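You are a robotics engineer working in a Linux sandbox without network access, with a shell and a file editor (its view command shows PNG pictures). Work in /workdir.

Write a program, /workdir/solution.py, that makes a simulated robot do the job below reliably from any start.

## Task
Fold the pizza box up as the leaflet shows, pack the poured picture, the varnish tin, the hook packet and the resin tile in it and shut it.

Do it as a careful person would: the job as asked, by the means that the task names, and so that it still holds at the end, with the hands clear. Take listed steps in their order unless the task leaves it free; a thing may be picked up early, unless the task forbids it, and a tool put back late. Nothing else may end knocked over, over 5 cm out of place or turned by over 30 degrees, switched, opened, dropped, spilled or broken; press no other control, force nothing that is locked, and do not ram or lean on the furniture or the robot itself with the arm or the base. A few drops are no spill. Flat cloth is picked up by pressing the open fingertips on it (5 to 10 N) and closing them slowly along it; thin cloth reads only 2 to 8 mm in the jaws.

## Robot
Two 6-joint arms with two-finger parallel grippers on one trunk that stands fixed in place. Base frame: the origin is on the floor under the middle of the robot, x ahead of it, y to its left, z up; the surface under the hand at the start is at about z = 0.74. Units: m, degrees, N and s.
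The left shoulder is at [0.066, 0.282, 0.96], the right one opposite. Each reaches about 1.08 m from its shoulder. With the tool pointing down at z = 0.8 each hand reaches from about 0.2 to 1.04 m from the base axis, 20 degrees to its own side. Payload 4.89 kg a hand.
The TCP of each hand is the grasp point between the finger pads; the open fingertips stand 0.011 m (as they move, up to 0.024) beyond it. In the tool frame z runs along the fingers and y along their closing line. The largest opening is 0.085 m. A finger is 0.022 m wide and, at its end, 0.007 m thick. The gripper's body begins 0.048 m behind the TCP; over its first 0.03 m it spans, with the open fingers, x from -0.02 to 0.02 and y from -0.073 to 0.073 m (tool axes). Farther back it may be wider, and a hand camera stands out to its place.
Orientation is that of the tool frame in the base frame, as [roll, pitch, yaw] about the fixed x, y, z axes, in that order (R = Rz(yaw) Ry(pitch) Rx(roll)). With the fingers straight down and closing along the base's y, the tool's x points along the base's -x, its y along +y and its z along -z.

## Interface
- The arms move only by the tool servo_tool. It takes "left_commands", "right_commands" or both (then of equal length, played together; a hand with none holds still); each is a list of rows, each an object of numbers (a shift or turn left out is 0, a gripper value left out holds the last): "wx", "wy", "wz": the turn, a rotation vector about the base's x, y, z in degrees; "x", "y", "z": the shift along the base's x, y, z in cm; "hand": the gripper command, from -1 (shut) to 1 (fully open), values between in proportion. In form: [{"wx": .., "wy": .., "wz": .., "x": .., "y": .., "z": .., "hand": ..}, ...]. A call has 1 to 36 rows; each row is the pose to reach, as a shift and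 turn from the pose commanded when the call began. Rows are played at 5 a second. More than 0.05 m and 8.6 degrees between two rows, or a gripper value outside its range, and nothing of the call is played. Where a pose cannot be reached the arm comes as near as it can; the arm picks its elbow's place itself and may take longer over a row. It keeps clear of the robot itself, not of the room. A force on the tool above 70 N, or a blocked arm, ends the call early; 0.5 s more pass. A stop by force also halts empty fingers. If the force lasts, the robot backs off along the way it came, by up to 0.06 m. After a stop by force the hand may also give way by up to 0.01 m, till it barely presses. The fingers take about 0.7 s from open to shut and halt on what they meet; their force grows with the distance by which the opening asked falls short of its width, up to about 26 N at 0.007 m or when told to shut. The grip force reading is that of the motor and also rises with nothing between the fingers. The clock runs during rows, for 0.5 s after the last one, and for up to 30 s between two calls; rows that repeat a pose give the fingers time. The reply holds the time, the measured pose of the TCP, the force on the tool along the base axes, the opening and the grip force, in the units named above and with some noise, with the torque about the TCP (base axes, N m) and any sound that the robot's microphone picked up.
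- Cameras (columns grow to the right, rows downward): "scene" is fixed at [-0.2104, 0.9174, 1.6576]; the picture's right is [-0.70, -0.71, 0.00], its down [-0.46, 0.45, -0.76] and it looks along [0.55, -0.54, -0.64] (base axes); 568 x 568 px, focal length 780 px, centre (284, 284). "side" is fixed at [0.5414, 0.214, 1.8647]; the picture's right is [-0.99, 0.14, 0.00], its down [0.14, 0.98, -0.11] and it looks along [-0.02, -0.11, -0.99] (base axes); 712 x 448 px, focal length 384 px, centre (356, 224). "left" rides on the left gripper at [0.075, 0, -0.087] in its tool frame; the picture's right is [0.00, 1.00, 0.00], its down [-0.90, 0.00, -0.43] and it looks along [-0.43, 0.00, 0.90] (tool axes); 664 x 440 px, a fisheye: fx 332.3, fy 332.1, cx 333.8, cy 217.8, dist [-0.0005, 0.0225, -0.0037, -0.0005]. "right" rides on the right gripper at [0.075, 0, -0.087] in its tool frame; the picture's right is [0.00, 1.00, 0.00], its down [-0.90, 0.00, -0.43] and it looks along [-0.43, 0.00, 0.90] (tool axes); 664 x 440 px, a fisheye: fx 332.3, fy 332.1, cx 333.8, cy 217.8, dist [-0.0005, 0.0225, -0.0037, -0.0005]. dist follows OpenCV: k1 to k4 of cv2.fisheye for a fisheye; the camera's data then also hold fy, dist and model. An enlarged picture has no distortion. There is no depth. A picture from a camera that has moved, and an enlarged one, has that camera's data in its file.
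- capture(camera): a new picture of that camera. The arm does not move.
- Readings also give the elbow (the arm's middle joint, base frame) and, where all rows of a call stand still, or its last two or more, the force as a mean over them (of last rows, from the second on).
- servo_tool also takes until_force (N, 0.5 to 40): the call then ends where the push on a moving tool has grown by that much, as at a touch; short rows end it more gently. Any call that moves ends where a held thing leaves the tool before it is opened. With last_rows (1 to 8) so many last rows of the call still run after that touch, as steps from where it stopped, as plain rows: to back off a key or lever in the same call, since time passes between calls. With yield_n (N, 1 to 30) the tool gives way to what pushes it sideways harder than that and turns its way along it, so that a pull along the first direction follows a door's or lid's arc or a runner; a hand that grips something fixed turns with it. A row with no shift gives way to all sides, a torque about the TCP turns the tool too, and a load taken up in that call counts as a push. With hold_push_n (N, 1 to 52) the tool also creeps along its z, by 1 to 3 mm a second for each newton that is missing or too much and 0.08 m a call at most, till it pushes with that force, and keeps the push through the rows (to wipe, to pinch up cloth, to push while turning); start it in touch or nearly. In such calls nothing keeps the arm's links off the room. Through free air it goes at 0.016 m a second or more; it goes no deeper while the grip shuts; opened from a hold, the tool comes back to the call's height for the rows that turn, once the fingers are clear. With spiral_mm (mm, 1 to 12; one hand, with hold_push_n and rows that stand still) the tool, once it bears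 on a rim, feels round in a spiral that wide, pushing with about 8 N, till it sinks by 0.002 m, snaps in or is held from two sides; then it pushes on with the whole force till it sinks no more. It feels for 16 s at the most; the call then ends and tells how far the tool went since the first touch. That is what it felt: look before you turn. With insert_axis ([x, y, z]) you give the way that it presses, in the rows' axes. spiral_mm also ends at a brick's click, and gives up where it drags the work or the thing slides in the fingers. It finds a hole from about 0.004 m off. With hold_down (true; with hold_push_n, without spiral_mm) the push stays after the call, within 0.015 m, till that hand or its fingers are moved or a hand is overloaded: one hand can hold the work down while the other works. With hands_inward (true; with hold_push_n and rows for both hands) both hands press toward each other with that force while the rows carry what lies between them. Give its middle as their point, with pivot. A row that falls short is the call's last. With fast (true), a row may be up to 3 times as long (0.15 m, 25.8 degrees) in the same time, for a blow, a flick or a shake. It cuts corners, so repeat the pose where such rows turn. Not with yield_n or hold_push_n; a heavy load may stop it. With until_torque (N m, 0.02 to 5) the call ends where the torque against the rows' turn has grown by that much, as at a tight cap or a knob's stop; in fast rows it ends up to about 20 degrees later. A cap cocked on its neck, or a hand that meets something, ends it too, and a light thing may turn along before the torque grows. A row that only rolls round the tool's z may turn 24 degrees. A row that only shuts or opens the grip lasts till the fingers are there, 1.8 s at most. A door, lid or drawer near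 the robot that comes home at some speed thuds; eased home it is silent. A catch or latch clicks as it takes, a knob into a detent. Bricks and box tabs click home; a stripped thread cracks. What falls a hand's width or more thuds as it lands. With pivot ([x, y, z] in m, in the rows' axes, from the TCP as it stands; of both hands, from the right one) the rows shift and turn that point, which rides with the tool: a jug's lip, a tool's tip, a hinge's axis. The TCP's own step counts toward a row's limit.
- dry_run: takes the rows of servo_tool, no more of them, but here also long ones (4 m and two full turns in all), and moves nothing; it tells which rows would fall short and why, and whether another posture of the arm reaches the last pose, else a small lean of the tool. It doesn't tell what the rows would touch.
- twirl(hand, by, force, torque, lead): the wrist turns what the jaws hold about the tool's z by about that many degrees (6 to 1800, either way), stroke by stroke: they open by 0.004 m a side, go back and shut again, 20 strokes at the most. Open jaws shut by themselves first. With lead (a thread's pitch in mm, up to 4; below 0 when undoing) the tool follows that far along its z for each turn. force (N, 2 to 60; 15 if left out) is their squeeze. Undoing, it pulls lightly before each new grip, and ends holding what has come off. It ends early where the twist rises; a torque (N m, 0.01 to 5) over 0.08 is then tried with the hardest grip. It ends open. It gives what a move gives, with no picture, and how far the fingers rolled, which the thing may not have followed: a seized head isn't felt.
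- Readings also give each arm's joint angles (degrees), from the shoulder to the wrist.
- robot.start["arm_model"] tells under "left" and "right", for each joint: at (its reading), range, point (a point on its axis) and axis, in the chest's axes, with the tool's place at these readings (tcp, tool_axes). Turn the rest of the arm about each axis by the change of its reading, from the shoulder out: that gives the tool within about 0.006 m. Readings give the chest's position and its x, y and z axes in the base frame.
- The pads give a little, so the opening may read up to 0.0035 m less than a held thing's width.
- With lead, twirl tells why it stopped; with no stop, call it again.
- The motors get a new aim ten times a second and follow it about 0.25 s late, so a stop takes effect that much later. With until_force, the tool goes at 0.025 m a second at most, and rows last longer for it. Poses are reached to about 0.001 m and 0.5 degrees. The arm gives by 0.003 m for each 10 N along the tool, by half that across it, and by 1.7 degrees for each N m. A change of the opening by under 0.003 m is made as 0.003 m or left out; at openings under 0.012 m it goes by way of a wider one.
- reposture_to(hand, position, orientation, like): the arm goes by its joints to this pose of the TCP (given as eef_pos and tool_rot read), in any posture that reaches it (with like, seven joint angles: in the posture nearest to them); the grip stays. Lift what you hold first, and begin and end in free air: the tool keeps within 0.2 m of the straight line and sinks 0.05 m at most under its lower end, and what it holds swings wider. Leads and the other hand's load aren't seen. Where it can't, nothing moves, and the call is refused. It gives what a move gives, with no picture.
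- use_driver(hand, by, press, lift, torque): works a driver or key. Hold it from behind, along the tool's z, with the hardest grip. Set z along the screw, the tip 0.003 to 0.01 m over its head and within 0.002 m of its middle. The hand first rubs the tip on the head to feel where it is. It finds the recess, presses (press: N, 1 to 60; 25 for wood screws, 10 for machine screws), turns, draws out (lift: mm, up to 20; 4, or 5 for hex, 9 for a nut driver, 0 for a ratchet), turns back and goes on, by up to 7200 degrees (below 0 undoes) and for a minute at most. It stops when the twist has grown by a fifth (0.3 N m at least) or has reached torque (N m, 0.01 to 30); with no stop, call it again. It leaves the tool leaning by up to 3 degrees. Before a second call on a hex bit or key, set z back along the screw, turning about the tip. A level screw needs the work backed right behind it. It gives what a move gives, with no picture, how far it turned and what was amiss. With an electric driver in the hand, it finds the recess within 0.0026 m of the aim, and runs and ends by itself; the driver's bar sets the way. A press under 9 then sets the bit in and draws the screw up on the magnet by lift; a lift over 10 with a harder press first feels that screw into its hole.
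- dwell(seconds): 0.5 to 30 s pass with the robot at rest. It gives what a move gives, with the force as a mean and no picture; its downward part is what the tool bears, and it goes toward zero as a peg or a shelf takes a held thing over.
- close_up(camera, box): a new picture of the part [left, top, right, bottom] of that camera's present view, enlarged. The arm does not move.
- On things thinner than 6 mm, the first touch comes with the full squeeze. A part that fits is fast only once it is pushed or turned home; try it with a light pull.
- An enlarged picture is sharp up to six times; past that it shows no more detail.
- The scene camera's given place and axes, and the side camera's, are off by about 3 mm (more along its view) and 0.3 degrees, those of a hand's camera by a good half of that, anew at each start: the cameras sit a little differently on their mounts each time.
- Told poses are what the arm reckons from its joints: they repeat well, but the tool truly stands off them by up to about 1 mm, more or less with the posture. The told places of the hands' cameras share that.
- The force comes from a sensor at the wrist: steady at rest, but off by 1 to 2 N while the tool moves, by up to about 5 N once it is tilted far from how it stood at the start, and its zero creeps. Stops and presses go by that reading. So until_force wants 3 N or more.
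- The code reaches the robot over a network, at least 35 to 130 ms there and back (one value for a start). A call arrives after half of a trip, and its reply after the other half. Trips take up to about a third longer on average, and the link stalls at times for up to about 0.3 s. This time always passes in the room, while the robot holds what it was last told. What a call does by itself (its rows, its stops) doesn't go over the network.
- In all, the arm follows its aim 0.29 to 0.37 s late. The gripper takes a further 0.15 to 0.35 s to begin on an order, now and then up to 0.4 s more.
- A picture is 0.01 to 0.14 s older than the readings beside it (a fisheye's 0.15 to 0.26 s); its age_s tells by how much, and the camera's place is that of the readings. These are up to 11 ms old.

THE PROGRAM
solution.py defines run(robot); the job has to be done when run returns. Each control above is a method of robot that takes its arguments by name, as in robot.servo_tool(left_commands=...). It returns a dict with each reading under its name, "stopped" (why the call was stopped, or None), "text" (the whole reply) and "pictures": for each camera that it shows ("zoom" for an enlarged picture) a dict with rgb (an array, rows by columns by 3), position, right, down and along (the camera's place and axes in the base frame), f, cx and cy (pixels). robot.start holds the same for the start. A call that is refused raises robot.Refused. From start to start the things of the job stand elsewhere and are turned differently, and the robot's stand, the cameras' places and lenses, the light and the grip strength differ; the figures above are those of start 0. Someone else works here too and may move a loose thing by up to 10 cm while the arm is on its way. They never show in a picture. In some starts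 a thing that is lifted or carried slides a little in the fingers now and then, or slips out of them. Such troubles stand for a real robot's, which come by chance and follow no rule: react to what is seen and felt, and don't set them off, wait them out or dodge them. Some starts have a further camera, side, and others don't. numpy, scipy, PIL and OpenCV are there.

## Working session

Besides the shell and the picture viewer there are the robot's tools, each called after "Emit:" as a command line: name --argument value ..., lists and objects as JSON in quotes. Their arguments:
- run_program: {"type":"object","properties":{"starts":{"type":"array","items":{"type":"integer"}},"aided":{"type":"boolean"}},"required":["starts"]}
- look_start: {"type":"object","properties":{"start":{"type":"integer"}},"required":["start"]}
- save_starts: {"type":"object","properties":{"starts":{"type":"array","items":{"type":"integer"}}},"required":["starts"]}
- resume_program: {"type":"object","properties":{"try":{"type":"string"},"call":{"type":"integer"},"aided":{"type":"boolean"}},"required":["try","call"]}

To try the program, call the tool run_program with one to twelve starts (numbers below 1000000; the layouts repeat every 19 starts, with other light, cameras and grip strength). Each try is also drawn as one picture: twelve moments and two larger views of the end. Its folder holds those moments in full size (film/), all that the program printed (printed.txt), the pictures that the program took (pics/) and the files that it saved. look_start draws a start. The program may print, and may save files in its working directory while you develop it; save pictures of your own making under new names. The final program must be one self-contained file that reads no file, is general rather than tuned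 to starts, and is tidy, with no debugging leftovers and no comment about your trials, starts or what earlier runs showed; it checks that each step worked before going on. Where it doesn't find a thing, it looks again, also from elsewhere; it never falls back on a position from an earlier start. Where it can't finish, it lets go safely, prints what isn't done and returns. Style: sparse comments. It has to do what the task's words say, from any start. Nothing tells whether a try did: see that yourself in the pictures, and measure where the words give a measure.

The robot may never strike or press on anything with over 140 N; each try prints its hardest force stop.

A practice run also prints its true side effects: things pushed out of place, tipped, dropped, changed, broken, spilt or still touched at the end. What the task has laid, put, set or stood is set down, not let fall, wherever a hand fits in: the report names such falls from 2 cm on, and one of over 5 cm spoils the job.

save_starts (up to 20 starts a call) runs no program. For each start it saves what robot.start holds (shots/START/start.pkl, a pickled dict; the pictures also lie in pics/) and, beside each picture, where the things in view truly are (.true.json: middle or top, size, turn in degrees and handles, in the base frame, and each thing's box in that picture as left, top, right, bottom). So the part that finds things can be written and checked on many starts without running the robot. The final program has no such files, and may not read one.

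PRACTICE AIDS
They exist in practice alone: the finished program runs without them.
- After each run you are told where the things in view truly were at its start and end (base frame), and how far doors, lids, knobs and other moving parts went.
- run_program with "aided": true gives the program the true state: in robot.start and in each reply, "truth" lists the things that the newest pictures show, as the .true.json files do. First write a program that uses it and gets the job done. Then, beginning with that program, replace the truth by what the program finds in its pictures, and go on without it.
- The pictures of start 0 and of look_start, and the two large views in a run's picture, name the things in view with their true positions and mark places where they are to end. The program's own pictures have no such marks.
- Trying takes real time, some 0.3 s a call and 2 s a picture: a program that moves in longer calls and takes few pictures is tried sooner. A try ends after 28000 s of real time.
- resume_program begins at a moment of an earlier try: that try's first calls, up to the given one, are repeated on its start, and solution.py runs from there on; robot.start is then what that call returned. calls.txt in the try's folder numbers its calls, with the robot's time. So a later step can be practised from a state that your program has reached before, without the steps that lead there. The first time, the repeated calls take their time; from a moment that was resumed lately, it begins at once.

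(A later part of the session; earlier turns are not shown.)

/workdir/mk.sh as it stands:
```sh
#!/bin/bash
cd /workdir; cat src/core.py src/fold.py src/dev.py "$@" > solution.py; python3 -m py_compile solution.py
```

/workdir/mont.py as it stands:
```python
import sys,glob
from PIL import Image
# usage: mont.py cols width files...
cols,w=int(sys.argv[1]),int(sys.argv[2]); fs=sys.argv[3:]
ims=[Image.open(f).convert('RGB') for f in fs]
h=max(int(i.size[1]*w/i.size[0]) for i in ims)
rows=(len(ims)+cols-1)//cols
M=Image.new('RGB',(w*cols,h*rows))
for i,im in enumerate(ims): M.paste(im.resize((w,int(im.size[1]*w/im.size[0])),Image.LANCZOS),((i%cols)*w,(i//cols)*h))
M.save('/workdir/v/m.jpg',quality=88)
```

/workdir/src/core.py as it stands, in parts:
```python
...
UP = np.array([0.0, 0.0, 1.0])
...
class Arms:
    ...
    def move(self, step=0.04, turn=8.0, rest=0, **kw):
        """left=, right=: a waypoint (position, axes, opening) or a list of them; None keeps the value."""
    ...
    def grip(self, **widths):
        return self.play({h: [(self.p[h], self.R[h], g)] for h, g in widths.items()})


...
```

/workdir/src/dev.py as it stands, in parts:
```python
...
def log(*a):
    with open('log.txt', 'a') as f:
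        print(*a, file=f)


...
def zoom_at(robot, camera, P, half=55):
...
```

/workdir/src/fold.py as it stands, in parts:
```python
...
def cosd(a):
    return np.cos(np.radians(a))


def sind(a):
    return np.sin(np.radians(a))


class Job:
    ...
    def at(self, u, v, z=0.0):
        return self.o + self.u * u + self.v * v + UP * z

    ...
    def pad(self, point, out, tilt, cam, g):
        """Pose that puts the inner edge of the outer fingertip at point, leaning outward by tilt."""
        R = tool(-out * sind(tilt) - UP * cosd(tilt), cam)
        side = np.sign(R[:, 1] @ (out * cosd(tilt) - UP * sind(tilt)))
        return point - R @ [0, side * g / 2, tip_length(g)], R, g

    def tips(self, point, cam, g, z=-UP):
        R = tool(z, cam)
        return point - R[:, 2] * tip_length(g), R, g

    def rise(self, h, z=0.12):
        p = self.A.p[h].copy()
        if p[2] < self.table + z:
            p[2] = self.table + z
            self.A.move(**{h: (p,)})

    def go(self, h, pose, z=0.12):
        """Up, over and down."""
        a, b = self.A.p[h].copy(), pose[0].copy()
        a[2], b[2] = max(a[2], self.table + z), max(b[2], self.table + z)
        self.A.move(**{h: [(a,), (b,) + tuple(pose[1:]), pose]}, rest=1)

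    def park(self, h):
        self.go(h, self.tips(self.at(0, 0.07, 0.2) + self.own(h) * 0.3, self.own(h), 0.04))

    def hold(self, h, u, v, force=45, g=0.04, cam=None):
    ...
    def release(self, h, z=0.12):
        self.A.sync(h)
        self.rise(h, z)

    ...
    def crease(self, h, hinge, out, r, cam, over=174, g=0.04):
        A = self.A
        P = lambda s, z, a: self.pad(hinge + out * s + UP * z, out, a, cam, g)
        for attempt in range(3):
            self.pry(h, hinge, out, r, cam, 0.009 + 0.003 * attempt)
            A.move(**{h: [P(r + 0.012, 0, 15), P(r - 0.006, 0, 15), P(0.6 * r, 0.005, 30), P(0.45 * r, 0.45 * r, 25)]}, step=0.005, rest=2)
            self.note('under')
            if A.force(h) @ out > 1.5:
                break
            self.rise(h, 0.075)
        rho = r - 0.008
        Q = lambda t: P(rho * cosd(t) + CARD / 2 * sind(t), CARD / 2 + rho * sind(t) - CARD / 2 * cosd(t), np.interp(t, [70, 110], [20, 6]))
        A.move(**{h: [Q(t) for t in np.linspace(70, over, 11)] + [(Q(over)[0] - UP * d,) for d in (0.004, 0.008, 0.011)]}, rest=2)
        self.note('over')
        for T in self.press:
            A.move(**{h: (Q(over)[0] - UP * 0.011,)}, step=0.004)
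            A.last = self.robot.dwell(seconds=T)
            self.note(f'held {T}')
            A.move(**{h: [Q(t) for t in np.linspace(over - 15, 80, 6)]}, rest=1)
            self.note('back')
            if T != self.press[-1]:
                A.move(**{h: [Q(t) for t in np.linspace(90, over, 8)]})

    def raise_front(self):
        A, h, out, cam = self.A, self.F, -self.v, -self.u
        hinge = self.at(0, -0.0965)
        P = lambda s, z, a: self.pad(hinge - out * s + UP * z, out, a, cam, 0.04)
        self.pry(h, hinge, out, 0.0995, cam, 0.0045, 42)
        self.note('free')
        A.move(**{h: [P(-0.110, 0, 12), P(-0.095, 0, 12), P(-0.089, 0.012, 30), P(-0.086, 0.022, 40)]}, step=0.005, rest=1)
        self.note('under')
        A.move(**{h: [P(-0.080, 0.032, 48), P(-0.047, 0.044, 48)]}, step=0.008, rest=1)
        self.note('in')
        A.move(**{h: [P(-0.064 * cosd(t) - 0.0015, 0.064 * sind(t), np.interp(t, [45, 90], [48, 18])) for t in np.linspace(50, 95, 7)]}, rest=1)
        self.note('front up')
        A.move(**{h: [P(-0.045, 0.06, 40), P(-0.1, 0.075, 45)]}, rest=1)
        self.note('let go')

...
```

```bash
cd /workdir; ./L | grep -v " load \| hold \|ear in" | sed 's/| r [^w]*w[0-9]*//' | cut -c1-170
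```

```text
/workdir/runs/022_start16
18.6 pried l [-107.2 -51.5 47.5] f[-14.2 -3.8 1.1] w43  rs=29 box[5 1 1] y177 t0 
23.4 under l [-107.8 -50.0 49.6] f[-11.9 -2.3 1.9] w43  rs=37 box[7 1 1] y177 t0 
27.3 over l [-41.1 -49.6 27.9] f[-25.1 -2.6 24.2] w51  rbe=-78 rfe=-78 rs=161 box[7 1 1] y177 t0 
30.5 held 1 l [-40.8 -49.7 27.7] f[-24.2 -2.5 22.9] w50  rbe=-79 rfe=-79 rs=161 box[8 1 1] y176 t0 
33.6 back l [-86.6 -49.6 66.6] f[-0.3 0.6 0.6] w40  rbe=-42 rfe=-42 rs=92 box[9 1 1] y176 t0 
42.7 held 4 l [-40.5 -50.2 28.8] f[-21.5 -1.3 23.4] w48  rbe=-79 rfe=-79 rs=161 box[10 1 1] y176 t0 
44.8 back l [-87.0 -50.3 67.0] f[-0.2 0.0 0.2] w40  rbe=-45 rfe=-45 rs=96 box[10 1 1] y176 t0 
59.7 held 10 l [-39.9 -49.9 28.6] f[-20.6 -2.0 22.4] w48  rbe=-79 rfe=-79 rs=161 box[11 1 1] y176 t0 
61.8 back l [-86.8 -50.0 67.3] f[-0.6 -0.2 0.9] w40  rbe=-45 rfe=-45 rs=96 box[11 1 1] y176 t0 
91.8 held 25 l [-39.9 -50.0 28.3] f[-19.4 -2.3 21.4] w49  rbe=-79 rfe=-79 rs=161 box[12 2 1] y176 t0 
93.9 back l [-86.8 -50.0 67.0] f[-0.7 0.1 0.5] w41  rbe=-45 rfe=-45 rs=96 box[12 2 1] y176 t0 
103.4 pried l [106.8 -51.9 49.7] f[11.0 -2.4 0.4] w43  ls=32 rbe=-45 rs=96 box[-4 -1 1] y177 t0 
108.2 under l [118.9 -50.6 34.9] f[13.8 -0.2 0.8] w42  ls=15 rbe=-45 rs=96 box[-5 -1 1] y177 t0 ['left hand out of reach, approached as far as the arm can: row 8 (row 8: 
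112.8 over l [52.0 -50.3 10.6] f[16.1 0.9 10.3] w83  lbe=-19 lfe=-19 ls=142 rbe=-45 rs=96 box[-7 -0 1] y178 t0 
129.3 held 15 l [51.7 -50.5 10.6] f[14.8 0.3 10.8] w82  lbe=-18 lfe=-18 ls=142 rbe=-45 rs=96 box[-7 -0 1] y178 t0 
133.4 back l [86.4 -50.3 64.9] f[0.5 0.5 -0.7] w40  lbe=-7 lfe=-7 ls=84 rbe=-45 rs=96 box[-7 -0 1] y178 t0 
158.3 ear over l [68.9 -58.6 46.4] f[-0.0 -0.6 -0.4] w6  lfe=143 ls=85 box[0 0 2] y178 t0 
163.1 ear l [50.0 -97.4 87.7] f[0.1 0.2 -0.1] w30  lfe=82 ls=84 box[0 0 2] y178 t0 
191.2 ear over l [-70.5 -59.1 46.4] f[0.7 -0.2 0.1] w6  lfe=82 rfe=146 rs=89 box[0 0 2] y178 t0 
196.2 ear l [-51.6 -97.2 87.0] f[0.1 0.1 -0.4] w30  lfe=82 rfe=86 rs=89 box[0 0 2] y178 t0 
223.2 ear over l [-0.1 -160.4 25.2] f[-2.0 0.7 24.3] w42  lbe=142 lfe=82 ls=90 rbe=-45 rfe=86 rs=89 box[0 0 2] y178 t0 
228.3 ear l [-0.1 -160.5 25.2] f[-1.6 0.9 24.2] w42  lbe=83 lfe=82 ls=84 rbe=-45 rfe=86 box[0 0 2] y178 t0 
249.4 ear over l [-0.1 -160.5 25.2] f[-1.9 0.8 24.3] w42  lbe=83 lfe=82 ls=84 rbe=144 rfe=86 rs=88 box[0 0 2] y178 t0 
254.4 ear l [-0.1 -160.5 25.2] f[-1.6 0.5 24.2] w42  lbe=83 lfe=82 rbe=86 rfe=86 rs=88 box[0 0 2] y178 t0 
276.9 pried l [0.6 -151.9 88.4] f[0.3 -5.7 2.0] w41  fw=28 iw=12 lbe=83 lfe=82 ls=84 rbe=86 rfe=86 rs=88 wt=13 box[0 0 1] y178 t0 
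278.6 free l [0.0 -191.4 36.4] f[0.4 0.2 0.1] w39  fw=7 iw=-1 lbe=83 lfe=82 ls=84 rbe=86 rfe=86 rs=88 wt=-1 box[0 0 1] y178 t0 
282.1 under l [0.3 -182.2 52.2] f[-0.1 -1.5 0.1] w40  fw=16 iw=2 lbe=83 lfe=82 ls=84 rbe=86 rfe=86 rs=88 wt=2 box[0 0 1] y178 t0 
284.4 in l [-0.1 -147.6 74.1] f[-0.3 -4.5 0.2] w40  fw=40 iw=4 lbe=83 lfe=82 ls=84 rbe=86 rfe=86 rs=88 wt=6 box[0 0 1] y178 t0 
286.7 front up l [0.1 -81.5 92.2] f[-0.2 -5.1 1.6] w40  fw=91 iw=3 lbe=83 lfe=91 ls=82 rbe=86 rfe=90 rs=88 wt=6 box[0 1 1] y178 t0 
288.6 let go l [0.2 -198.6 105.5] f[0.2 -0.6 0.5] w39  fw=44 iw=1 lbe=83 lfe=82 ls=82 rbe=86 rfe=87 rs=88 wt=1 box[0 1 1] y178 t0 
293.2 up l [0.1 -134.2 82.5] f[0.6 -2.2 1.0] w42  fw=86 iw=3 lbe=83 lfe=89 ls=81 rbe=86 rfe=89 rs=88 wt=4 box[-0 -1 1] y178 t0 
294.9 45 l [0.4 -104.0 81.6] f[-1.9 -3.7 4.4] w44  fw=91 iw=13 lbe=83 lfe=94 ls=81 rbe=86 rfe=97 rs=88 wt=29 box[-0 -1 1] y178 t0 
296.6 85 l [0.6 -89.8 67.9] f[-0.7 -2.8 5.4] w44  fw=91 iw=13 lbe=83 lfe=98 ls=85 rbe=86 rfe=98 rs=88 wt=67 box[0 0 1] y178 t0 
298.9 105 l [0.5 -87.2 60.4] f[-0.6 -1.3 7.1] w44  fw=91 iw=14 lbe=83 lfe=98 ls=89 rbe=86 rfe=97 rs=89 wt=84 box[1 -0 1] y178 t0 
301.2 120 l [0.6 -86.0 55.0] f[-1.1 -0.5 7.2] w43  fw=91 iw=14 lbe=83 lfe=95 ls=92 rbe=86 rfe=95 rs=92 wt=98 box[1 -0 1] y178 t0 
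303.5 150 l [0.4 -85.1 43.5] f[0.5 2.0 4.9] w30  fw=91 iw=44 lbe=83 lfe=92 ls=92 rbe=86 rfe=92 rs=92 wt=99 box[1 -1 1] y178 t0 
305.8 180 l [0.7 -88.3 40.9] f[-2.3 9.4 13.1] w22  fw=89 iw=62 lbe=83 lfe=90 ls=91 rbe=86 rfe=90 rs=92 wt=97 box[1 -1 1] y178 t0 
308.2 squeezed l [0.7 -88.5 40.9] f[-2.2 9.0 13.8] w22  fw=89 iw=63 lbe=83 lfe=90 ls=91 rbe=86 rfe=90 rs=92 wt=96 box[1 -1 1] y178 t0 
311.6 front done l [-0.1 -93.1 120.7] f[0.0 0.1 -0.6] w30  fw=52 iw=34 lbe=83 lfe=83 ls=84 rbe=86 rfe=88 rs=92 wt=56 box[1 -1 1] y178 t0 
```

```bash
cd /workdir
grep -n "30[0-9]\.[0-9] s" runs/022*/calls.txt
cat > src/e7.py <<'E'

HIDE=('lbe','rbe')
def run(robot):
    J = Job(robot); A=J.A
    J.locate(True)
    F,L=J.F,J.L
    h=F
    hinge=J.at(0,-0.0965)
    T=lambda s,z,g: J.tips(hinge+J.v*s+UP*z,-J.u,g)
    A.move(**{h:T(0.009,0.018,0.018)},step=0.003,rest=4); J.note('a')
    robot.close_up(camera=h,box=[182,140,482,340])
    robot.close_up(camera=L,box=[0,0,664,440])
    A.grip(**{h:0.0}); J.note('shut')
    for z in (0.020,0.022,0.024,0.027,0.030):
        A.move(**{h:T(0.007,z,0.0)},rest=3); J.note(f'z{z}')
    robot.close_up(camera=h,box=[182,140,482,340])
    A.move(**{h:T(0.0035,0.027,0.0)},rest=3); J.note(f'in')
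    for z in (0.024,0.020):
        A.move(**{h:T(0.0035,z,0.0)},rest=3); J.note(f'z{z}')
    A.grip(**{h:0.03}); J.rise(h); J.note('off')
    J.release(L); J.park(L); J.park(F)
    zoom_at(robot,'scene',J.at(0,0,0.02),90)
E
./mk.sh src/e7.py
```

```text
92:92 301.2 s servo_tool
93:93 303.5 s servo_tool
94:94 305.8 s servo_tool
95:95 306.7 s servo_tool
96:96 308.2 s servo_tool
```

Emit:
resume_program --try "022_start16" --call 93 --aided true

```text
start 16: the program ran to its end; ended at 331 s after 22 calls; force stops 0; side effects: none; picture: runs/023_start16/film.png
truly, at the start (base frame, m): pizza box middle [0.676, 0.068, 0.741], turned 178.0 degrees; poured picture middle [0.747, 0.437, 0.748], turned -102.0 degrees; pizza box inside top [0.676, 0.067, 0.743], turned 178.0 degrees; varnish tin middle [0.609, 0.4, 0.749], turned -152.0 degrees; hook packet middle [0.86, -0.256, 0.749], turned 78.0 degrees; resin tile middle [0.539, -0.411, 0.748], turned -135.0 degrees; pizza box lid middle [0.667, -0.168, 0.741], turned to 0.0 degrees (shut 90.0, open 0.0); pizza box lid flap middle [0.663, -0.279, 0.741], turned to 0.0 degrees (shut 90.0, open 0.0); pizza box right lid wing middle [0.562, -0.167, 0.741], turned to 0.0 degrees (shut 90.0, open 0.0); pizza box inner wall middle [0.682, 0.243, 0.741], turned to 0.0 degrees (shut 90.0, open 0.0); pizza box left lid wing middle [0.773, -0.175, 0.741], turned to 0.0 degrees (shut 90.0, open 0.0); pizza box right front ear middle [0.565, 0.195, 0.741], turned to -0.0 degrees (shut 90.0, open 0.0); pizza box wall top middle [0.681, 0.216, 0.741], turned to -0.0 degrees (shut 90.0, open 0.0); pizza box back wall middle [0.672, -0.052, 0.741], turned to -0.0 degrees (shut 90.0, open 0.0); pizza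 box front wall middle [0.68, 0.189, 0.741], turned to -0.0 degrees (shut 90.0, open 0.0); pizza box right back ear middle [0.556, -0.048, 0.741], turned to 0.0 degrees (shut 90.0, open 0.0)
truly, at the end (base frame, m): pizza box middle [0.679, 0.068, 0.742], turned 178.0 degrees; poured picture middle [0.747, 0.437, 0.748], turned -102.0 degrees; pizza box inside top [0.679, 0.066, 0.743], turned 178.0 degrees; varnish tin middle [0.609, 0.4, 0.749], turned -152.0 degrees; hook packet middle [0.86, -0.256, 0.749], turned 78.0 degrees; resin tile middle [0.539, -0.411, 0.748], turned -135.0 degrees; pizza box wall top middle [0.684, 0.192, 0.783], turned to 56.5 degrees (shut 90.0, open 0.0); pizza box inner wall middle [0.683, 0.169, 0.794], turned to 52.3 degrees (shut 90.0, open 0.0); pizza box lid flap middle [0.667, -0.279, 0.742], turned to 0.0 degrees (shut 90.0, open 0.0); pizza box front wall middle [0.683, 0.179, 0.761], turned to 52.1 degrees (shut 90.0, open 0.0); pizza box left front ear middle [0.748, 0.162, 0.768], turned to 82.9 degrees (shut 90.0, open 0.0); pizza box right front ear middle [0.621, 0.164, 0.765], turned to 88.5 degrees (shut 90.0, open 0.0); pizza box lid middle [0.671, -0.169, 0.741], turned to -0.0 degrees (shut 90.0, open 0.0); pizza box left lid wing middle [0.776, -0.176, 0.742], turned to 0.0 degrees (shut 90.0, open 0.0); pizza box right lid wing middle [0.565, -0.168, 0.742], turned to 0.0 degrees (shut 90.0, open 0.0); pizza box right side middle [0.589, 0.071, 0.766], turned to 91.6 degrees (shut 90.0, open 0.0)
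truly, parts that move: pizza box lid turns from 90 (shut) to 0 (open) degrees: 0 at the start, -0.2 to 0.5 on the way, -0 at the end; pizza box lid flap turns from 90 (shut) to 0 (open) degrees: 0 at the start, 0 to 0 on the way, 0 at the end; pizza box right lid wing turns from 90 (shut) to 0 (open) degrees: 0 at the start, 0 to 0 on the way, 0 at the end; pizza box inner wall turns from 90 (shut) to 0 (open) degrees: 0 at the start, -0.7 to 92.9 on the way, 52.3 at the end; pizza box left lid wing turns from 90 (shut) to 0 (open) degrees: 0 at the start, 0 to 0 on the way, 0 at the end; pizza box right front ear turns from 90 (shut) to 0 (open) degrees: -0 at the start, -78.9 to 146.1 on the way, 88.5 at the end; pizza box wall top turns from 90 (shut) to 0 (open) degrees: -0 at the start, -1.1 to 98.7 on the way, 56.5 at the end; pizza box back wall turns from 90 (shut) to 0 (open) degrees: -0 at the start, -0.5 to 1.5 on the way, -0 at the end
```

```bash
cd /workdir; ./L | sed 's/| r [^w]*w[0-9]*//' | cut -c1-200; d=$(ls -d runs/* | tail -1); ls $d/pics/*.png; python3 mont.py 2 600 $d/pics/*zoom*.png
```

```text
/workdir/runs/023_start16
305.5 a l [-0.1 -86.3 42.3] f[-1.3 3.6 5.9] w22  fw=90 iw=58 lfe=90 ls=92 rfe=91 rs=92 wt=98 box[0 0 1] y178 t0 
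306.9 shut l [-0.2 -87.0 42.2] f[-2.0 0.9 4.9] w22  fw=89 iw=61 lfe=90 ls=91 rfe=90 rs=92 wt=97 box[0 0 1] y178 t0 
308.4 z0.02 l [-0.2 -87.5 42.3] f[-0.8 5.8 1.1] w21  fw=89 iw=63 lfe=90 ls=91 rfe=90 rs=92 wt=96 box[0 0 1] y178 t0 
309.9 z0.022 l [0.1 -87.9 42.4] f[1.4 4.2 -2.8] w21  fw=89 iw=64 lfe=90 ls=91 rfe=90 rs=92 wt=96 box[0 0 1] y178 t0 
311.4 z0.024 l [0.1 -87.8 42.9] f[2.2 4.6 -6.3] w21  fw=89 iw=65 lfe=90 ls=91 rfe=90 rs=92 wt=95 box[0 0 2] y178 t0 
312.9 z0.027 l [-0.3 -87.9 44.9] f[2.6 4.7 -7.9] w20  bw=1 fw=89 iw=71 lfe=90 ls=91 rfe=90 rs=92 wt=91 box[0 0 3] y178 t1 
314.4 z0.03 l [-0.2 -88.5 47.5] f[2.3 4.3 -9.1] w18  bw=2 fw=89 iw=79 lfe=90 ls=91 rfe=90 rs=92 wt=85 box[0 0 4] y178 t1 
315.9 in l [-0.5 -90.3 44.8] f[1.5 8.1 -7.7] w16  fw=89 iw=89 lfe=90 ls=91 rfe=90 rs=92 wt=79 box[0 0 2] y178 t1 
317.4 z0.024 l [-0.6 -91.0 43.3] f[0.9 6.1 -4.3] w16  fw=89 iw=92 lfe=90 ls=91 rfe=90 rs=92 wt=77 box[0 0 1] y178 t0 
318.9 z0.02 l [-0.6 -91.1 43.3] f[-1.6 4.3 3.0] w15  fw=89 iw=93 lfe=90 ls=91 rfe=90 rs=92 wt=76 box[0 0 1] y178 t0 
322.2 off l [-0.7 -94.6 117.7] f[-0.1 0.5 -0.5] w30  fw=52 iw=52 lfe=83 ls=84 rfe=88 rs=92 wt=56 box[0 0 1] y178 t0 
runs/023_start16/pics/122_side.png
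runs/023_start16/pics/124_zoom.png
runs/023_start16/pics/125_zoom.png
runs/023_start16/pics/133_zoom.png
runs/023_start16/pics/144_scene.png
runs/023_start16/pics/145_zoom.png
```

View /workdir/v/m.jpg

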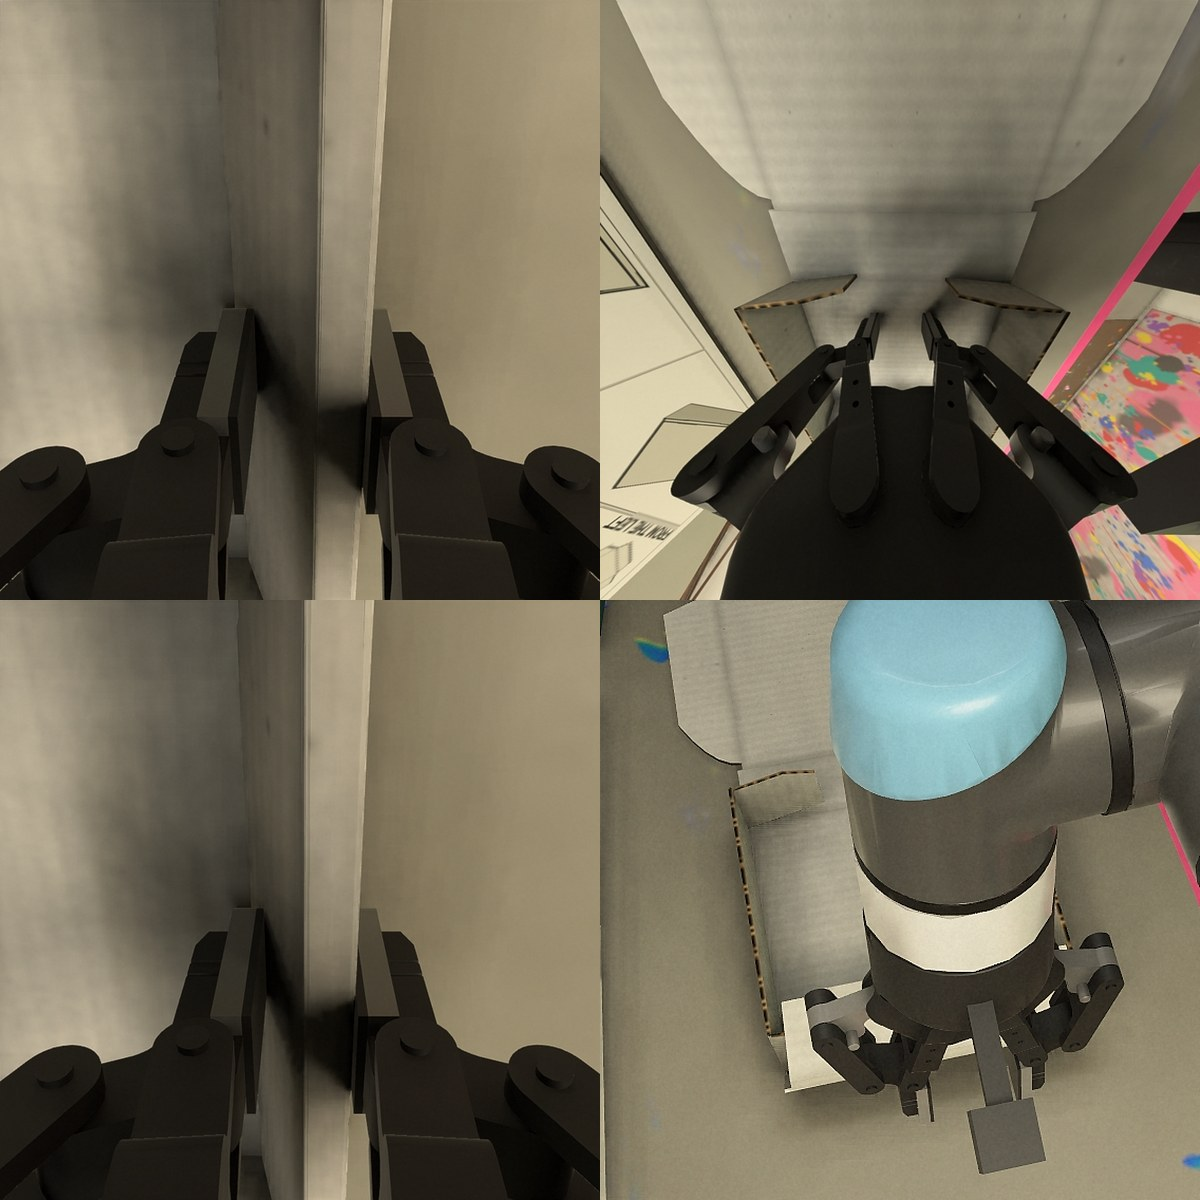

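```bash
cd /workdir; cat > src/e7.py <<'E'

HIDE=('lbe','rbe')
def run(robot):
    J = Job(robot); A=J.A
    J.locate(True)
    F,L=J.F,J.L
    h=F
    hinge=J.at(0,-0.0965)
    T=lambda si,z,g: J.tips(hinge+J.v*(si-g/2)+UP*z,-J.u,g)
    A.move(**{h:T(0.033,0.014,0.036)},step=0.003,rest=3); J.note('a')
    A.move(**{h:T(0.033,0.002,0.036)},step=0.003,rest=3); J.note('b')
    for g in (0.026,0.02,0.015,0.01):
        A.move(**{h:T(g-0.0015,0.003,g)},step=0.002,rest=4); J.note(f'g{g}')
    A.grip(**{h:0.0}); J.note('shut'); log(A.last['text'][:900])
    A.move(**{h:T(0.003,0.003,0.0)},rest=8); J.note('wait')
    for z in (0.006,0.009,0.003):
        A.move(**{h:T(0.003,z,0.0)},rest=3); J.note(f'z{z}')
    A.grip(**{h:0.03}); J.rise(h); J.note('off')
    J.release(L)
E
./mk.sh src/e7.py
```

```text
(no output)
```

Emit:
resume_program --try "022_start16" --call 93 --aided true

```text
start 16: the program ran to its end; ended at 331 s after 16 calls; force stops 0; side effects: none; picture: runs/024_start16/film.png
truly, at the start (base frame, m): pizza box middle [0.676, 0.068, 0.741], turned 178.0 degrees; poured picture middle [0.747, 0.437, 0.748], turned -102.0 degrees; pizza box inside top [0.676, 0.067, 0.743], turned 178.0 degrees; varnish tin middle [0.609, 0.4, 0.749], turned -152.0 degrees; hook packet middle [0.86, -0.256, 0.749], turned 78.0 degrees; resin tile middle [0.539, -0.411, 0.748], turned -135.0 degrees; pizza box lid middle [0.667, -0.168, 0.741], turned to 0.0 degrees (shut 90.0, open 0.0); pizza box lid flap middle [0.663, -0.279, 0.741], turned to 0.0 degrees (shut 90.0, open 0.0); pizza box right lid wing middle [0.562, -0.167, 0.741], turned to 0.0 degrees (shut 90.0, open 0.0); pizza box inner wall middle [0.682, 0.243, 0.741], turned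 to 0.0 degrees (shut 90.0, open 0.0); pizza box left lid wing middle [0.773, -0.175, 0.741], turned to 0.0 degrees (shut 90.0, open 0.0); pizza box right front ear middle [0.565, 0.195, 0.741], turned to -0.0 degrees (shut 90.0, open 0.0); pizza box wall top middle [0.681, 0.216, 0.741], turned to -0.0 degrees (shut 90.0, open 0.0); pizza box back wall middle [0.672, -0.052, 0.741], turned to -0.0 degrees (shut 90.0, open 0.0); pizza box front wall middle [0.68, 0.189, 0.741], turned to -0.0 degrees (shut 90.0, open 0.0); pizza box right back ear middle [0.556, -0.048, 0.741], turned to 0.0 degrees (shut 90.0, open 0.0)
truly, at the end (base frame, m): pizza box middle [0.679, 0.068, 0.742], turned 178.0 degrees; poured picture middle [0.747, 0.437, 0.748], turned -102.0 degrees; pizza box inside top [0.679, 0.066, 0.743], turned 178.0 degrees; varnish tin middle [0.609, 0.4, 0.749], turned -152.0 degrees; hook packet middle [0.86, -0.256, 0.749], turned 78.0 degrees; resin tile middle [0.539, -0.411, 0.748], turned -135.0 degrees; pizza box wall top middle [0.683, 0.161, 0.79], turned to 77.0 degrees (shut 90.0, open 0.0); pizza box inner wall middle [0.682, 0.157, 0.767], turned to 102.0 degrees (shut 90.0, open 0.0); pizza box front wall middle [0.683, 0.164, 0.766], turned to 89.6 degrees (shut 90.0, open 0.0); pizza box right back ear middle [0.612, -0.025, 0.765], turned to 85.6 degrees (shut 90.0, open 0.0); pizza box left back ear middle [0.741, -0.031, 0.766], turned to 83.0 degrees (shut 90.0, open 0.0); pizza box back wall middle [0.675, -0.053, 0.742], turned to -0.0 degrees (shut 90.0, open 0.0); pizza box right side middle [0.588, 0.071, 0.766], turned to 91.6 degrees (shut 90.0, open 0.0); pizza box left side middle [0.771, 0.064, 0.766], turned to 88.6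 degrees (shut 90.0, open 0.0); pizza box lid middle [0.671, -0.169, 0.741], turned to 0.0 degrees (shut 90.0, open 0.0); pizza box right lid wing middle [0.565, -0.168, 0.742], turned to 0.0 degrees (shut 90.0, open 0.0)
truly, parts that move: pizza box lid turns from 90 (shut) to 0 (open) degrees: 0 at the start, 0 to 0 on the way, 0 at the end; pizza box lid flap turns from 90 (shut) to 0 (open) degrees: 0 at the start, 0 to 0 on the way, 0 at the end; pizza box right lid wing turns from 90 (shut) to 0 (open) degrees: 0 at the start, 0 to 0 on the way, 0 at the end; pizza box inner wall turns from 90 (shut) to 0 (open) degrees: 0 at the start, 0 to 107.9 on the way, 102 at the end; pizza box left lid wing turns from 90 (shut) to 0 (open) degrees: 0 at the start, 0 to 0 on the way, 0 at the end; pizza box right front ear turns from 90 (shut) to 0 (open) degrees: -0 at the start, -0 to -0 on the way, -0 at the end; pizza box wall top turns from 90 (shut) to 0 (open) degrees: -0 at the start, -0 to 98.7 on the way, 77 at the end; pizza box back wall turns from 90 (shut) to 0 (open) degrees: -0 at the start, -0 to 0.1 on the way, -0 at the end
```

```bash
cd /workdir; ./L | sed 's/| r [^w]*w[0-9]*//' | cut -c1-200
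```

```text
/workdir/runs/024_start16
305.4 a l [0.1 -81.3 36.6] f[0.4 1.6 3.6] w36  fw=91 iw=46 ls=92 rs=92 wt=98 box[0 0 1] y178 t0 
307.5 b l [0.1 -81.4 26.1] f[-1.4 2.7 7.7] w37  fw=90 iw=49 ls=92 rs=92 wt=98 box[0 0 1] y178 t0 
310.1 g0.026 l [-0.1 -83.6 26.5] f[1.2 6.4 4.8] w29  fw=89 iw=58 ls=91 rs=92 wt=97 box[0 0 1] y178 t0 
312.0 g0.02 l [0.1 -85.1 27.0] f[1.0 8.5 5.0] w26  fw=89 iw=63 ls=91 rs=92 wt=96 box[0 0 1] y178 t0 
314.7 g0.015 l [0.3 -88.5 27.3] f[0.5 8.2 4.5] w20  fw=89 iw=89 ls=89 rs=92 wt=79 box[0 0 1] y178 t0 
316.6 g0.01 l [-0.1 -90.8 27.4] f[1.2 6.3 4.6] w14  fw=89 iw=103 ls=89 rs=92 wt=71 box[0 0 1] y178 t0 
318.4 shut l [-0.1 -93.2 27.5] f[-1.7 1.6 5.2] w9  fw=90 iw=108 ls=88 rs=92 wt=72 box[0 0 1] y178 t0 
clock: 318.4
left_eef_pos: [0.6838, 0.1611, 0.7675]
left_tool_rot: [179.8, 0.0, 177.7]
left_force: [-1.8, -1.5, 5.2]
left_mean force: [-0.4, -2.93, 5.35]
left_ft_torque: [0.03, -0.32, 0.06]
left_grip_width: 0.0092
left_grip_force: 20.3
left_joint angles: [11.2, 41.2, 0.0, 92.6, 133.7, 90.2, 8.9]
left_elbow: [0.3329, 0.359, 1.2799]
right_eef_pos: [0.6769, 0.013, 0.7642]
right_tool_rot: [-179.4, 0.5, -91.9]
right_force: [-2.0, 0.5, 34.2]
right_mean force: [-2.15, 0.56, 34.06]
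right_still pressing with: 35
right_ft_torque: [-0.07, 0.18, 0.07]
right_grip_width: 0.0424
right_grip_force: 8.2
right_joint angles: [24.7, 49.5, 0.0, 76.8, 127.0, 89.8, -63.3]
right_elbow: [0.3501, -0.278, 1.2359]
left joints allow a turn about the tool's z of: [180.0, -160.0]
chest position: [-0.0007, 0.0001, 0.96]
chest axes: [[1.0, 0.0, 0.0009], [0.0, 1.0, 0.0], [-0.0009, 0.0, 1.0]]
320.8 wait l [-0.1 -93.2 27.5] f[-1.6 1.7 4.8] w9  fw=90 iw=107 ls=88 rs=92 wt=73 box[0 0 1] y178 t0 
322.3 z0.006 l [0.0 -93.2 27.5] f[0.4 3.9 -1.6] w9  fw=90 iw=107 ls=88 rs=92 wt=73 box[0 0 1] y178 t0 
323.8 z0.009 l [-0.1 -93.3 27.8] f[2.2 4.4 -7.5] w9  fw=90 iw=107 ls=88 rs=92 wt=73 box[0 0 2] y178 t0 
325.3 z0.003 l [-0.1 -93.3 27.5] f[-0.1 3.5 3.9] w9  fw=90 iw=107 ls=88 rs=92 wt=74 box[0 0 1] y178 t0 
328.8 off l [-0.7 -94.7 117.6] f[0.2 0.2 -0.5] w30  fw=90 iw=102 ls=89 rs=92 wt=77 box[0 0 1] y178 t0 
```

```bash
cd /workdir
grep -n "32[0-9]\.[0-9] s\|33[0-9]\.[0-9] s" runs/024*/calls.txt
python3 - <<'E'
s=open('src/fold.py').read()
a=s.index("        for T in self.press:"); b=s.index("    def raise_front(")
s=s[:a]+'''        A.last = self.robot.dwell(seconds=6)
        self.note('held')
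        A.move(**{h: [Q(t) for t in np.linspace(over - 15, 80, 6)]}, rest=1)
        self.note('back')
        self.rise(h, 0.09)

    def seat_front(self):
        A, h = self.A, self.F
        P = lambda z: self.tips(self.at(0, -0.0965 + 0.007, z), -self.u, 0.0)
        self.go(h, P(0.058))
        A.move(**{h: P(0.051)}, step=0.003)
        A.move(**{h: (None,)}, rest=8, hold_push_n=20)
        self.note('seated')
        self.release(h)

    def raise_lid(self):
        A, h = self.A, self.L

        def P(t, g):
            d, n = self.v * cosd(t) + UP * sind(t), -self.v * sind(t) + UP * cosd(t)
            lean = t * 0.6
            z = self.v * sind(lean) - UP * cosd(lean)
            return self.tips(self.at(0, 0.0965, 0.0015) + d * 0.2312 - z * 0.018, -self.u, g, z)
        self.go(h, P(0, 0.04), z=0.09)
        A.grip(**{h: 0.0})
        self.note('flap gripped')
        A.move(**{h: [P(t, 0) for t in np.linspace(0, 60, 10)]}, rest=2)
        self.note('lid 60')
        A.move(**{h: [P(t, 0) for t in np.linspace(55, 35, 4)]}, rest=2)
        A.grip(**{h: 0.04})
        A.move(**{h: (A.p[h] - A.R[h][:, 2] * 0.05,)})
        self.note('lid free')

    def shut(self):
        A, h = self.A, self.L
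        P = lambda s, z, a: self.pad(self.at(0, 0.0965 - s, z), self.v, a, -self.u, 0.04)
        B = lambda t: P(-0.205 * cosd(t) - 0.0015 * sind(t), 0.0015 + 0.205 * sind(t) - 0.0015 * cosd(t), np.interp(t, [20, 90], [60, 25]))
        C = lambda t, back=0.0: P(0.157 * sind(t) - 0.0015 * cosd(t) - back, 0.0496 + 0.157 * cosd(t) + 0.0015 * sind(t), np.interp(t, [0, 80], [25, 8]))
        self.go(h, P(-0.26, 0.05, 60), z=0.22)
        A.move(**{h: [B(t) for t in np.linspace(18, 90, 10)]}, rest=1)
        self.note('lid up')
        A.move(**{h: [C(t) for t in np.linspace(8, 45, 5)]}, rest=1)
        self.note('45')
        self.release(self.F)
        self.go(self.F, self.tips(self.at(0, -0.25, 0.1), -self.v, 0.04))
        for t in (55, 65, 72, 78, 84, 90, 92):
            A.move(**{h: C(t, np.interp(t, [55, 72, 80, 90], [0, 0.005, 0.005, 0]))}, step=0.01, rest=2)
            self.note(f'{t}')
        A.last = self.robot.dwell(seconds=8)
        self.note('pressed')
        A.move(**{h: (A.p[h] + UP * 0.1,)}, step=0.01, rest=3)
        self.note('released')

'''+s[b:]
open('src/fold.py','w').write(s)
E
cat > src/e7.py <<'E'

HIDE=('lfe','rfe')
def run(robot):
    J = Job(robot); A=J.A
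    J.locate(True)
    F,L=J.F,J.L
    J.go(L,J.tips(J.at(0,0.33,0.12),J.v,0.04))
    J.seat_front()
    J.hold(F,0,0.17,50); J.locate()
    J.crease(L,J.at(-0.087,0.285),-J.u,0.039,J.v); J.locate()
    J.crease(L,J.at(0.087,0.285),J.u,0.039,J.v); J.locate()
    J.go(L,J.tips(J.at(-0.05,0.38,0.1),-J.u,0.04))
    J.release(F)
    J.hold(F,0.04,0.175,50); J.locate()
    J.crease(L,J.at(-0.05,0.3277),J.v,0.038,-J.u); J.locate()
    J.release(F)
    J.hold(F,0,-0.05,30); J.locate()
    J.raise_lid(); J.locate()
    J.shut()
    J.rise(L,0.3)
    zoom_at(robot,'scene',J.at(0,0,0.02),110)
E
./mk.sh src/e7.py
```

```text
102:102 320.8 s servo_tool
103:103 322.3 s servo_tool
104:104 323.8 s servo_tool
105:105 325.3 s servo_tool
106:106 327.5 s servo_tool
107:107 328.8 s servo_tool
108:108 329.9 s servo_tool
109:109 330.8 s servo_tool
```

Emit:
resume_program --try "024_start16" --call 109 --aided true

```text
start 16: the program ran to its end; ended at 504 s after 71 calls; force stops 0; side effects: none; picture: runs/025_start16/film.png
truly, at the start (base frame, m): pizza box middle [0.676, 0.068, 0.741], turned 178.0 degrees; poured picture middle [0.747, 0.437, 0.748], turned -102.0 degrees; pizza box inside top [0.676, 0.067, 0.743], turned 178.0 degrees; varnish tin middle [0.609, 0.4, 0.749], turned -152.0 degrees; hook packet middle [0.86, -0.256, 0.749], turned 78.0 degrees; resin tile middle [0.539, -0.411, 0.748], turned -135.0 degrees; pizza box lid middle [0.667, -0.168, 0.741], turned to 0.0 degrees (shut 90.0, open 0.0); pizza box lid flap middle [0.663, -0.279, 0.741], turned to 0.0 degrees (shut 90.0, open 0.0); pizza box right lid wing middle [0.562, -0.167, 0.741], turned to 0.0 degrees (shut 90.0, open 0.0); pizza box inner wall middle [0.682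, 0.243, 0.741], turned to 0.0 degrees (shut 90.0, open 0.0); pizza box left lid wing middle [0.773, -0.175, 0.741], turned to 0.0 degrees (shut 90.0, open 0.0); pizza box right front ear middle [0.565, 0.195, 0.741], turned to -0.0 degrees (shut 90.0, open 0.0); pizza box wall top middle [0.681, 0.216, 0.741], turned to -0.0 degrees (shut 90.0, open 0.0); pizza box back wall middle [0.672, -0.052, 0.741], turned to -0.0 degrees (shut 90.0, open 0.0); pizza box front wall middle [0.68, 0.189, 0.741], turned to -0.0 degrees (shut 90.0, open 0.0); pizza box right back ear middle [0.556, -0.048, 0.741], turned to 0.0 degrees (shut 90.0, open 0.0)
truly, at the end (base frame, m): pizza box middle [0.682, 0.068, 0.741], turned 178.0 degrees; poured picture middle [0.747, 0.437, 0.748], turned -102.0 degrees; pizza box inside top [0.682, 0.067, 0.743], turned 178.0 degrees; varnish tin middle [0.609, 0.4, 0.749], turned -152.0 degrees; hook packet middle [0.86, -0.256, 0.749], turned 78.0 degrees; resin tile middle [0.539, -0.411, 0.748], turned -135.0 degrees; pizza box wall top middle [0.686, 0.162, 0.79], turned to 87.7 degrees (shut 90.0, open 0.0); pizza box front wall middle [0.686, 0.165, 0.766], turned to 89.4 degrees (shut 90.0, open 0.0); pizza box inner wall middle [0.685, 0.158, 0.766], turned to 91.4 degrees (shut 90.0, open 0.0); pizza box right side middle [0.591, 0.072, 0.766], turned to 91.0 degrees (shut 90.0, open 0.0); pizza box left side middle [0.774, 0.065, 0.766], turned to 89.1 degrees (shut 90.0, open 0.0); pizza box left back ear middle [0.744, -0.03, 0.766], turned to 83.0 degrees (shut 90.0, open 0.0); pizza box right back ear middle [0.615, -0.024, 0.765], turned to 85.6 degrees (shut 90.0, open 0.0); pizza box back wall middle [0.678, -0.052, 0.746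], turned to 11.5 degrees (shut 90.0, open 0.0); box leaflet middle [0.969, 0.027, 0.873], turned -95.0 degrees; pizza box left lid wing middle [0.757, -0.169, 0.784], turned to 102.2 degrees (shut 90.0, open 0.0)
truly, parts that move: pizza box lid turns from 90 (shut) to 0 (open) degrees: 0 at the start, -2.2 to 8.9 on the way, -2.2 at the end; pizza box lid flap turns from 90 (shut) to 0 (open) degrees: 0 at the start, 0 to 172 on the way, 82.9 at the end; pizza box right lid wing turns from 90 (shut) to 0 (open) degrees: 0 at the start, 0 to 172 on the way, 102.2 at the end; pizza box inner wall turns from 90 (shut) to 0 (open) degrees: 0 at the start, 0 to 107.9 on the way, 91.4 at the end; pizza box left lid wing turns from 90 (shut) to 0 (open) degrees: 0 at the start, 0 to 172 on the way, 102.2 at the end; pizza box right front ear turns from 90 (shut) to 0 (open) degrees: -0 at the start, -0 to -0 on the way, -0 at the end; pizza box wall top turns from 90 (shut) to 0 (open) degrees: -0 at the start, -0 to 98.7 on the way, 87.7 at the end; pizza box back wall turns from 90 (shut) to 0 (open) degrees: -0 at the start, -0.1 to 11.5 on the way, 11.5 at the end
```

```bash
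cd /workdir; ./L | sed 's/ l \[[^w]*w[0-9]* |//' | cut -c1-220
```

```text
/workdir/runs/025_start16
339.8 seated r [0.2 330.0 142.9] f[-0.3 0.1 1.0] w40 fw=90 iw=92 lbe=83 ls=89 rbe=86 rs=92 wt=88 box[0 0 2] y178 t0 ['heard: click, click']
350.7 hold r [-0.3 329.7 143.4] f[-0.1 0.0 1.0] w40 iw=91 lbe=83 ls=89 rbe=86 rs=92 wt=88 box[0 1 2] y178 t0 
361.0 pried r [-97.2 286.2 42.0] f[-15.1 4.4 2.4] w42 iw=91 lbe=83 ls=89 rbe=86 rlw=28 rs=92 wt=88 box[1 -0 2] y179 t0 
366.7 under r [-100.8 285.5 46.0] f[-14.6 2.2 3.4] w44 iw=91 lbe=83 ls=89 rbe=86 rlw=33 rs=92 wt=88 box[1 -0 2] y179 t0 
370.6 over r [-40.0 283.9 26.1] f[-9.5 -0.2 18.7] w45 iw=91 lbe=83 ls=89 rbe=86 rlw=172 rs=92 wt=88 box[1 -0 2] y179 t0 
377.1 held r [-40.1 283.9 26.0] f[-9.3 -0.3 18.6] w45 iw=91 lbe=83 ls=89 rbe=86 rlw=172 rs=92 wt=88 box[1 -0 2] y179 t0 
379.2 back r [-80.3 284.5 59.1] f[0.7 0.2 0.5] w40 iw=91 lbe=83 ls=89 rbe=86 rlw=102 rs=92 wt=88 box[1 -0 2] y179 t0 
387.5 pried r [97.3 285.9 45.7] f[11.5 2.7 1.5] w43 iw=91 lbe=83 llw=33 ls=89 rbe=86 rlw=102 rs=92 wt=88 box[1 -0 2] y178 t0 
391.9 under r [99.8 284.8 48.4] f[10.2 -0.7 2.8] w43 iw=91 lbe=83 llw=43 ls=89 rbe=86 rlw=102 rs=92 wt=88 box[1 -0 2] y178 t0 
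395.8 over r [42.5 283.8 26.7] f[6.2 -0.9 14.0] w44 iw=91 lbe=83 llw=172 ls=89 rbe=86 rlw=102 rs=92 wt=88 box[1 -0 2] y178 t0 
402.4 held r [42.5 283.9 26.6] f[6.0 -0.8 14.3] w44 iw=91 lbe=83 llw=172 ls=89 rbe=86 rlw=102 rs=92 wt=88 box[1 -0 2] y178 t0 
404.5 back r [81.6 284.6 58.9] f[-0.6 -0.2 1.2] w40 iw=91 lbe=83 llw=102 ls=89 rbe=86 rlw=102 rs=92 wt=88 box[1 -0 2] y178 t0 
419.9 hold r [-49.7 379.6 122.7] f[-0.0 -0.3 0.9] w40 iw=91 lbe=83 llw=102 ls=89 rbe=86 rlw=102 rs=92 wt=88 box[-0 -1 2] y178 t0 
426.5 pried r [-49.9 337.7 46.0] f[-4.2 17.6 8.1] w45 iw=91 lbe=83 llw=102 ls=89 lf=35 rbe=86 rlw=102 rs=92 wt=88 box[1 -1 2] y178 t0 
430.9 under r [-49.4 336.5 46.3] f[1.4 3.7 -0.8] w42 iw=91 lbe=83 llw=102 ls=89 lf=50 rbe=86 rlw=102 rs=92 wt=88 box[1 -1 2] y178 t0 
435.4 over r [-49.5 283.3 27.7] f[-4.1 8.7 19.1] w44 iw=91 lbe=83 llw=102 ls=89 lf=172 rbe=86 rlw=102 rs=92 wt=88 box[1 -1 2] y178 t0 
441.9 held r [-49.4 283.2 27.9] f[-4.3 8.4 18.9] w44 iw=91 lbe=83 llw=102 ls=89 lf=172 rbe=86 rlw=102 rs=92 wt=88 box[1 -1 2] y178 t0 
444.1 back r [-49.0 320.9 59.0] f[0.3 -1.0 0.0] w40 iw=91 lbe=83 llw=102 ls=89 lf=103 rbe=86 rlw=102 rs=92 wt=88 box[1 -1 2] y178 t0 
454.2 hold r [-49.1 322.8 89.7] f[0.3 -0.4 0.3] w40 fw=89 iw=91 lbe=83 llw=102 ls=89 lf=103 rbe=86 rlw=102 rs=92 wt=88 box[0 0 1] y178 t0 
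457.8 flap gripped r [0.3 327.6 41.7] f[0.5 -0.3 2.1] w3 fw=89 iw=91 lbe=83 llw=102 ls=89 lf=90 rbe=86 rlw=102 rs=92 wt=88 box[0 0 1] y178 t0 
460.9 lid 60 r [0.0 185.4 236.3] f[1.0 -2.5 -5.3] w3 fw=89 iw=91 lbe=87 llw=102 ls=89 lid=9 lf=62 rbe=88 rlw=102 rs=91 wt=88 box[0 1 2] y178 t0 
465.9 lid free r [0.5 252.5 220.0] f[-0.2 0.3 1.5] w40 bw=11 fw=89 iw=91 lbe=83 ls=89 lid=-2 lf=83 rbe=86 rlw=102 rs=91 wt=88 box[0 1 1] y178 t0 
473.1 lid up r [0.6 88.8 235.6] f[-0.1 -0.6 0.5] w40 bw=11 fw=89 iw=91 lbe=83 llw=102 ls=89 lid=-2 rbe=86 rlw=102 rs=91 wt=88 box[0 0 1] y178 t0 
474.4 45 r [0.4 29.4 224.0] f[-0.3 0.0 0.3] w40 bw=11 fw=89 iw=91 lbe=83 llw=102 ls=89 lid=-2 rbe=86 rlw=102 rs=91 wt=88 box[0 0 1] y178 t0 ['right hand out of reach, approached as far as the arm can: row 3 (row 3: the a
481.6 55 r [0.5 11.2 204.8] f[0.3 -0.0 -0.2] w40 bw=12 fw=89 iw=91 lbe=83 llw=102 ls=89 lid=-2 rbe=86 rlw=102 rs=91 wt=88 box[0 0 1] y178 t0 
483.3 65 r [0.6 -1.3 180.2] f[0.5 -0.3 0.7] w40 bw=12 fw=89 iw=91 lbe=83 llw=102 ls=89 lid=-2 rbe=86 rlw=102 rs=91 wt=88 box[0 0 1] y178 t0 
484.8 72 r [0.7 -6.4 162.4] f[0.3 -0.3 1.0] w40 bw=12 fw=89 iw=91 lbe=83 llw=102 ls=89 lid=-2 rbe=86 rlw=102 rs=91 wt=88 box[0 0 1] y178 t0 
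486.3 78 r [0.8 -11.7 145.9] f[-0.1 0.4 1.1] w40 bw=12 fw=89 iw=91 lbe=83 llw=102 ls=89 lid=-2 rbe=86 rlw=102 rs=91 wt=88 box[0 0 1] y178 t0 
487.8 84 r [0.7 -16.7 130.1] f[0.3 -0.0 1.2] w40 bw=12 fw=89 iw=91 lbe=83 llw=102 ls=89 lid=-2 rbe=86 rlw=102 rs=91 wt=88 box[0 0 1] y178 t0 
489.3 90 r [1.0 -20.7 113.5] f[0.4 -0.1 0.7] w40 bw=12 fw=89 iw=91 lbe=83 llw=102 ls=89 lid=-2 rbe=86 rlw=102 rs=91 wt=88 box[0 0 1] y178 t0 
490.6 92 r [0.8 -20.5 107.7] f[0.2 -0.4 1.0] w40 bw=12 fw=89 iw=91 lbe=83 llw=102 ls=89 lid=-2 rbe=86 rlw=102 rs=91 wt=88 box[0 0 1] y178 t0 
499.1 pressed r [0.8 -20.5 107.8] f[0.4 -0.3 1.2] w40 bw=12 fw=89 iw=91 lbe=83 llw=102 ls=89 lid=-2 rbe=86 rlw=102 rs=91 wt=88 box[0 0 1] y178 t0 
502.4 released r [0.7 -20.9 207.6] f[0.1 -0.1 -0.3] w40 bw=12 fw=89 iw=91 lbe=83 llw=102 ls=89 lid=-2 rbe=86 rs=91 wt=88 box[0 0 1] y178 t0 
```

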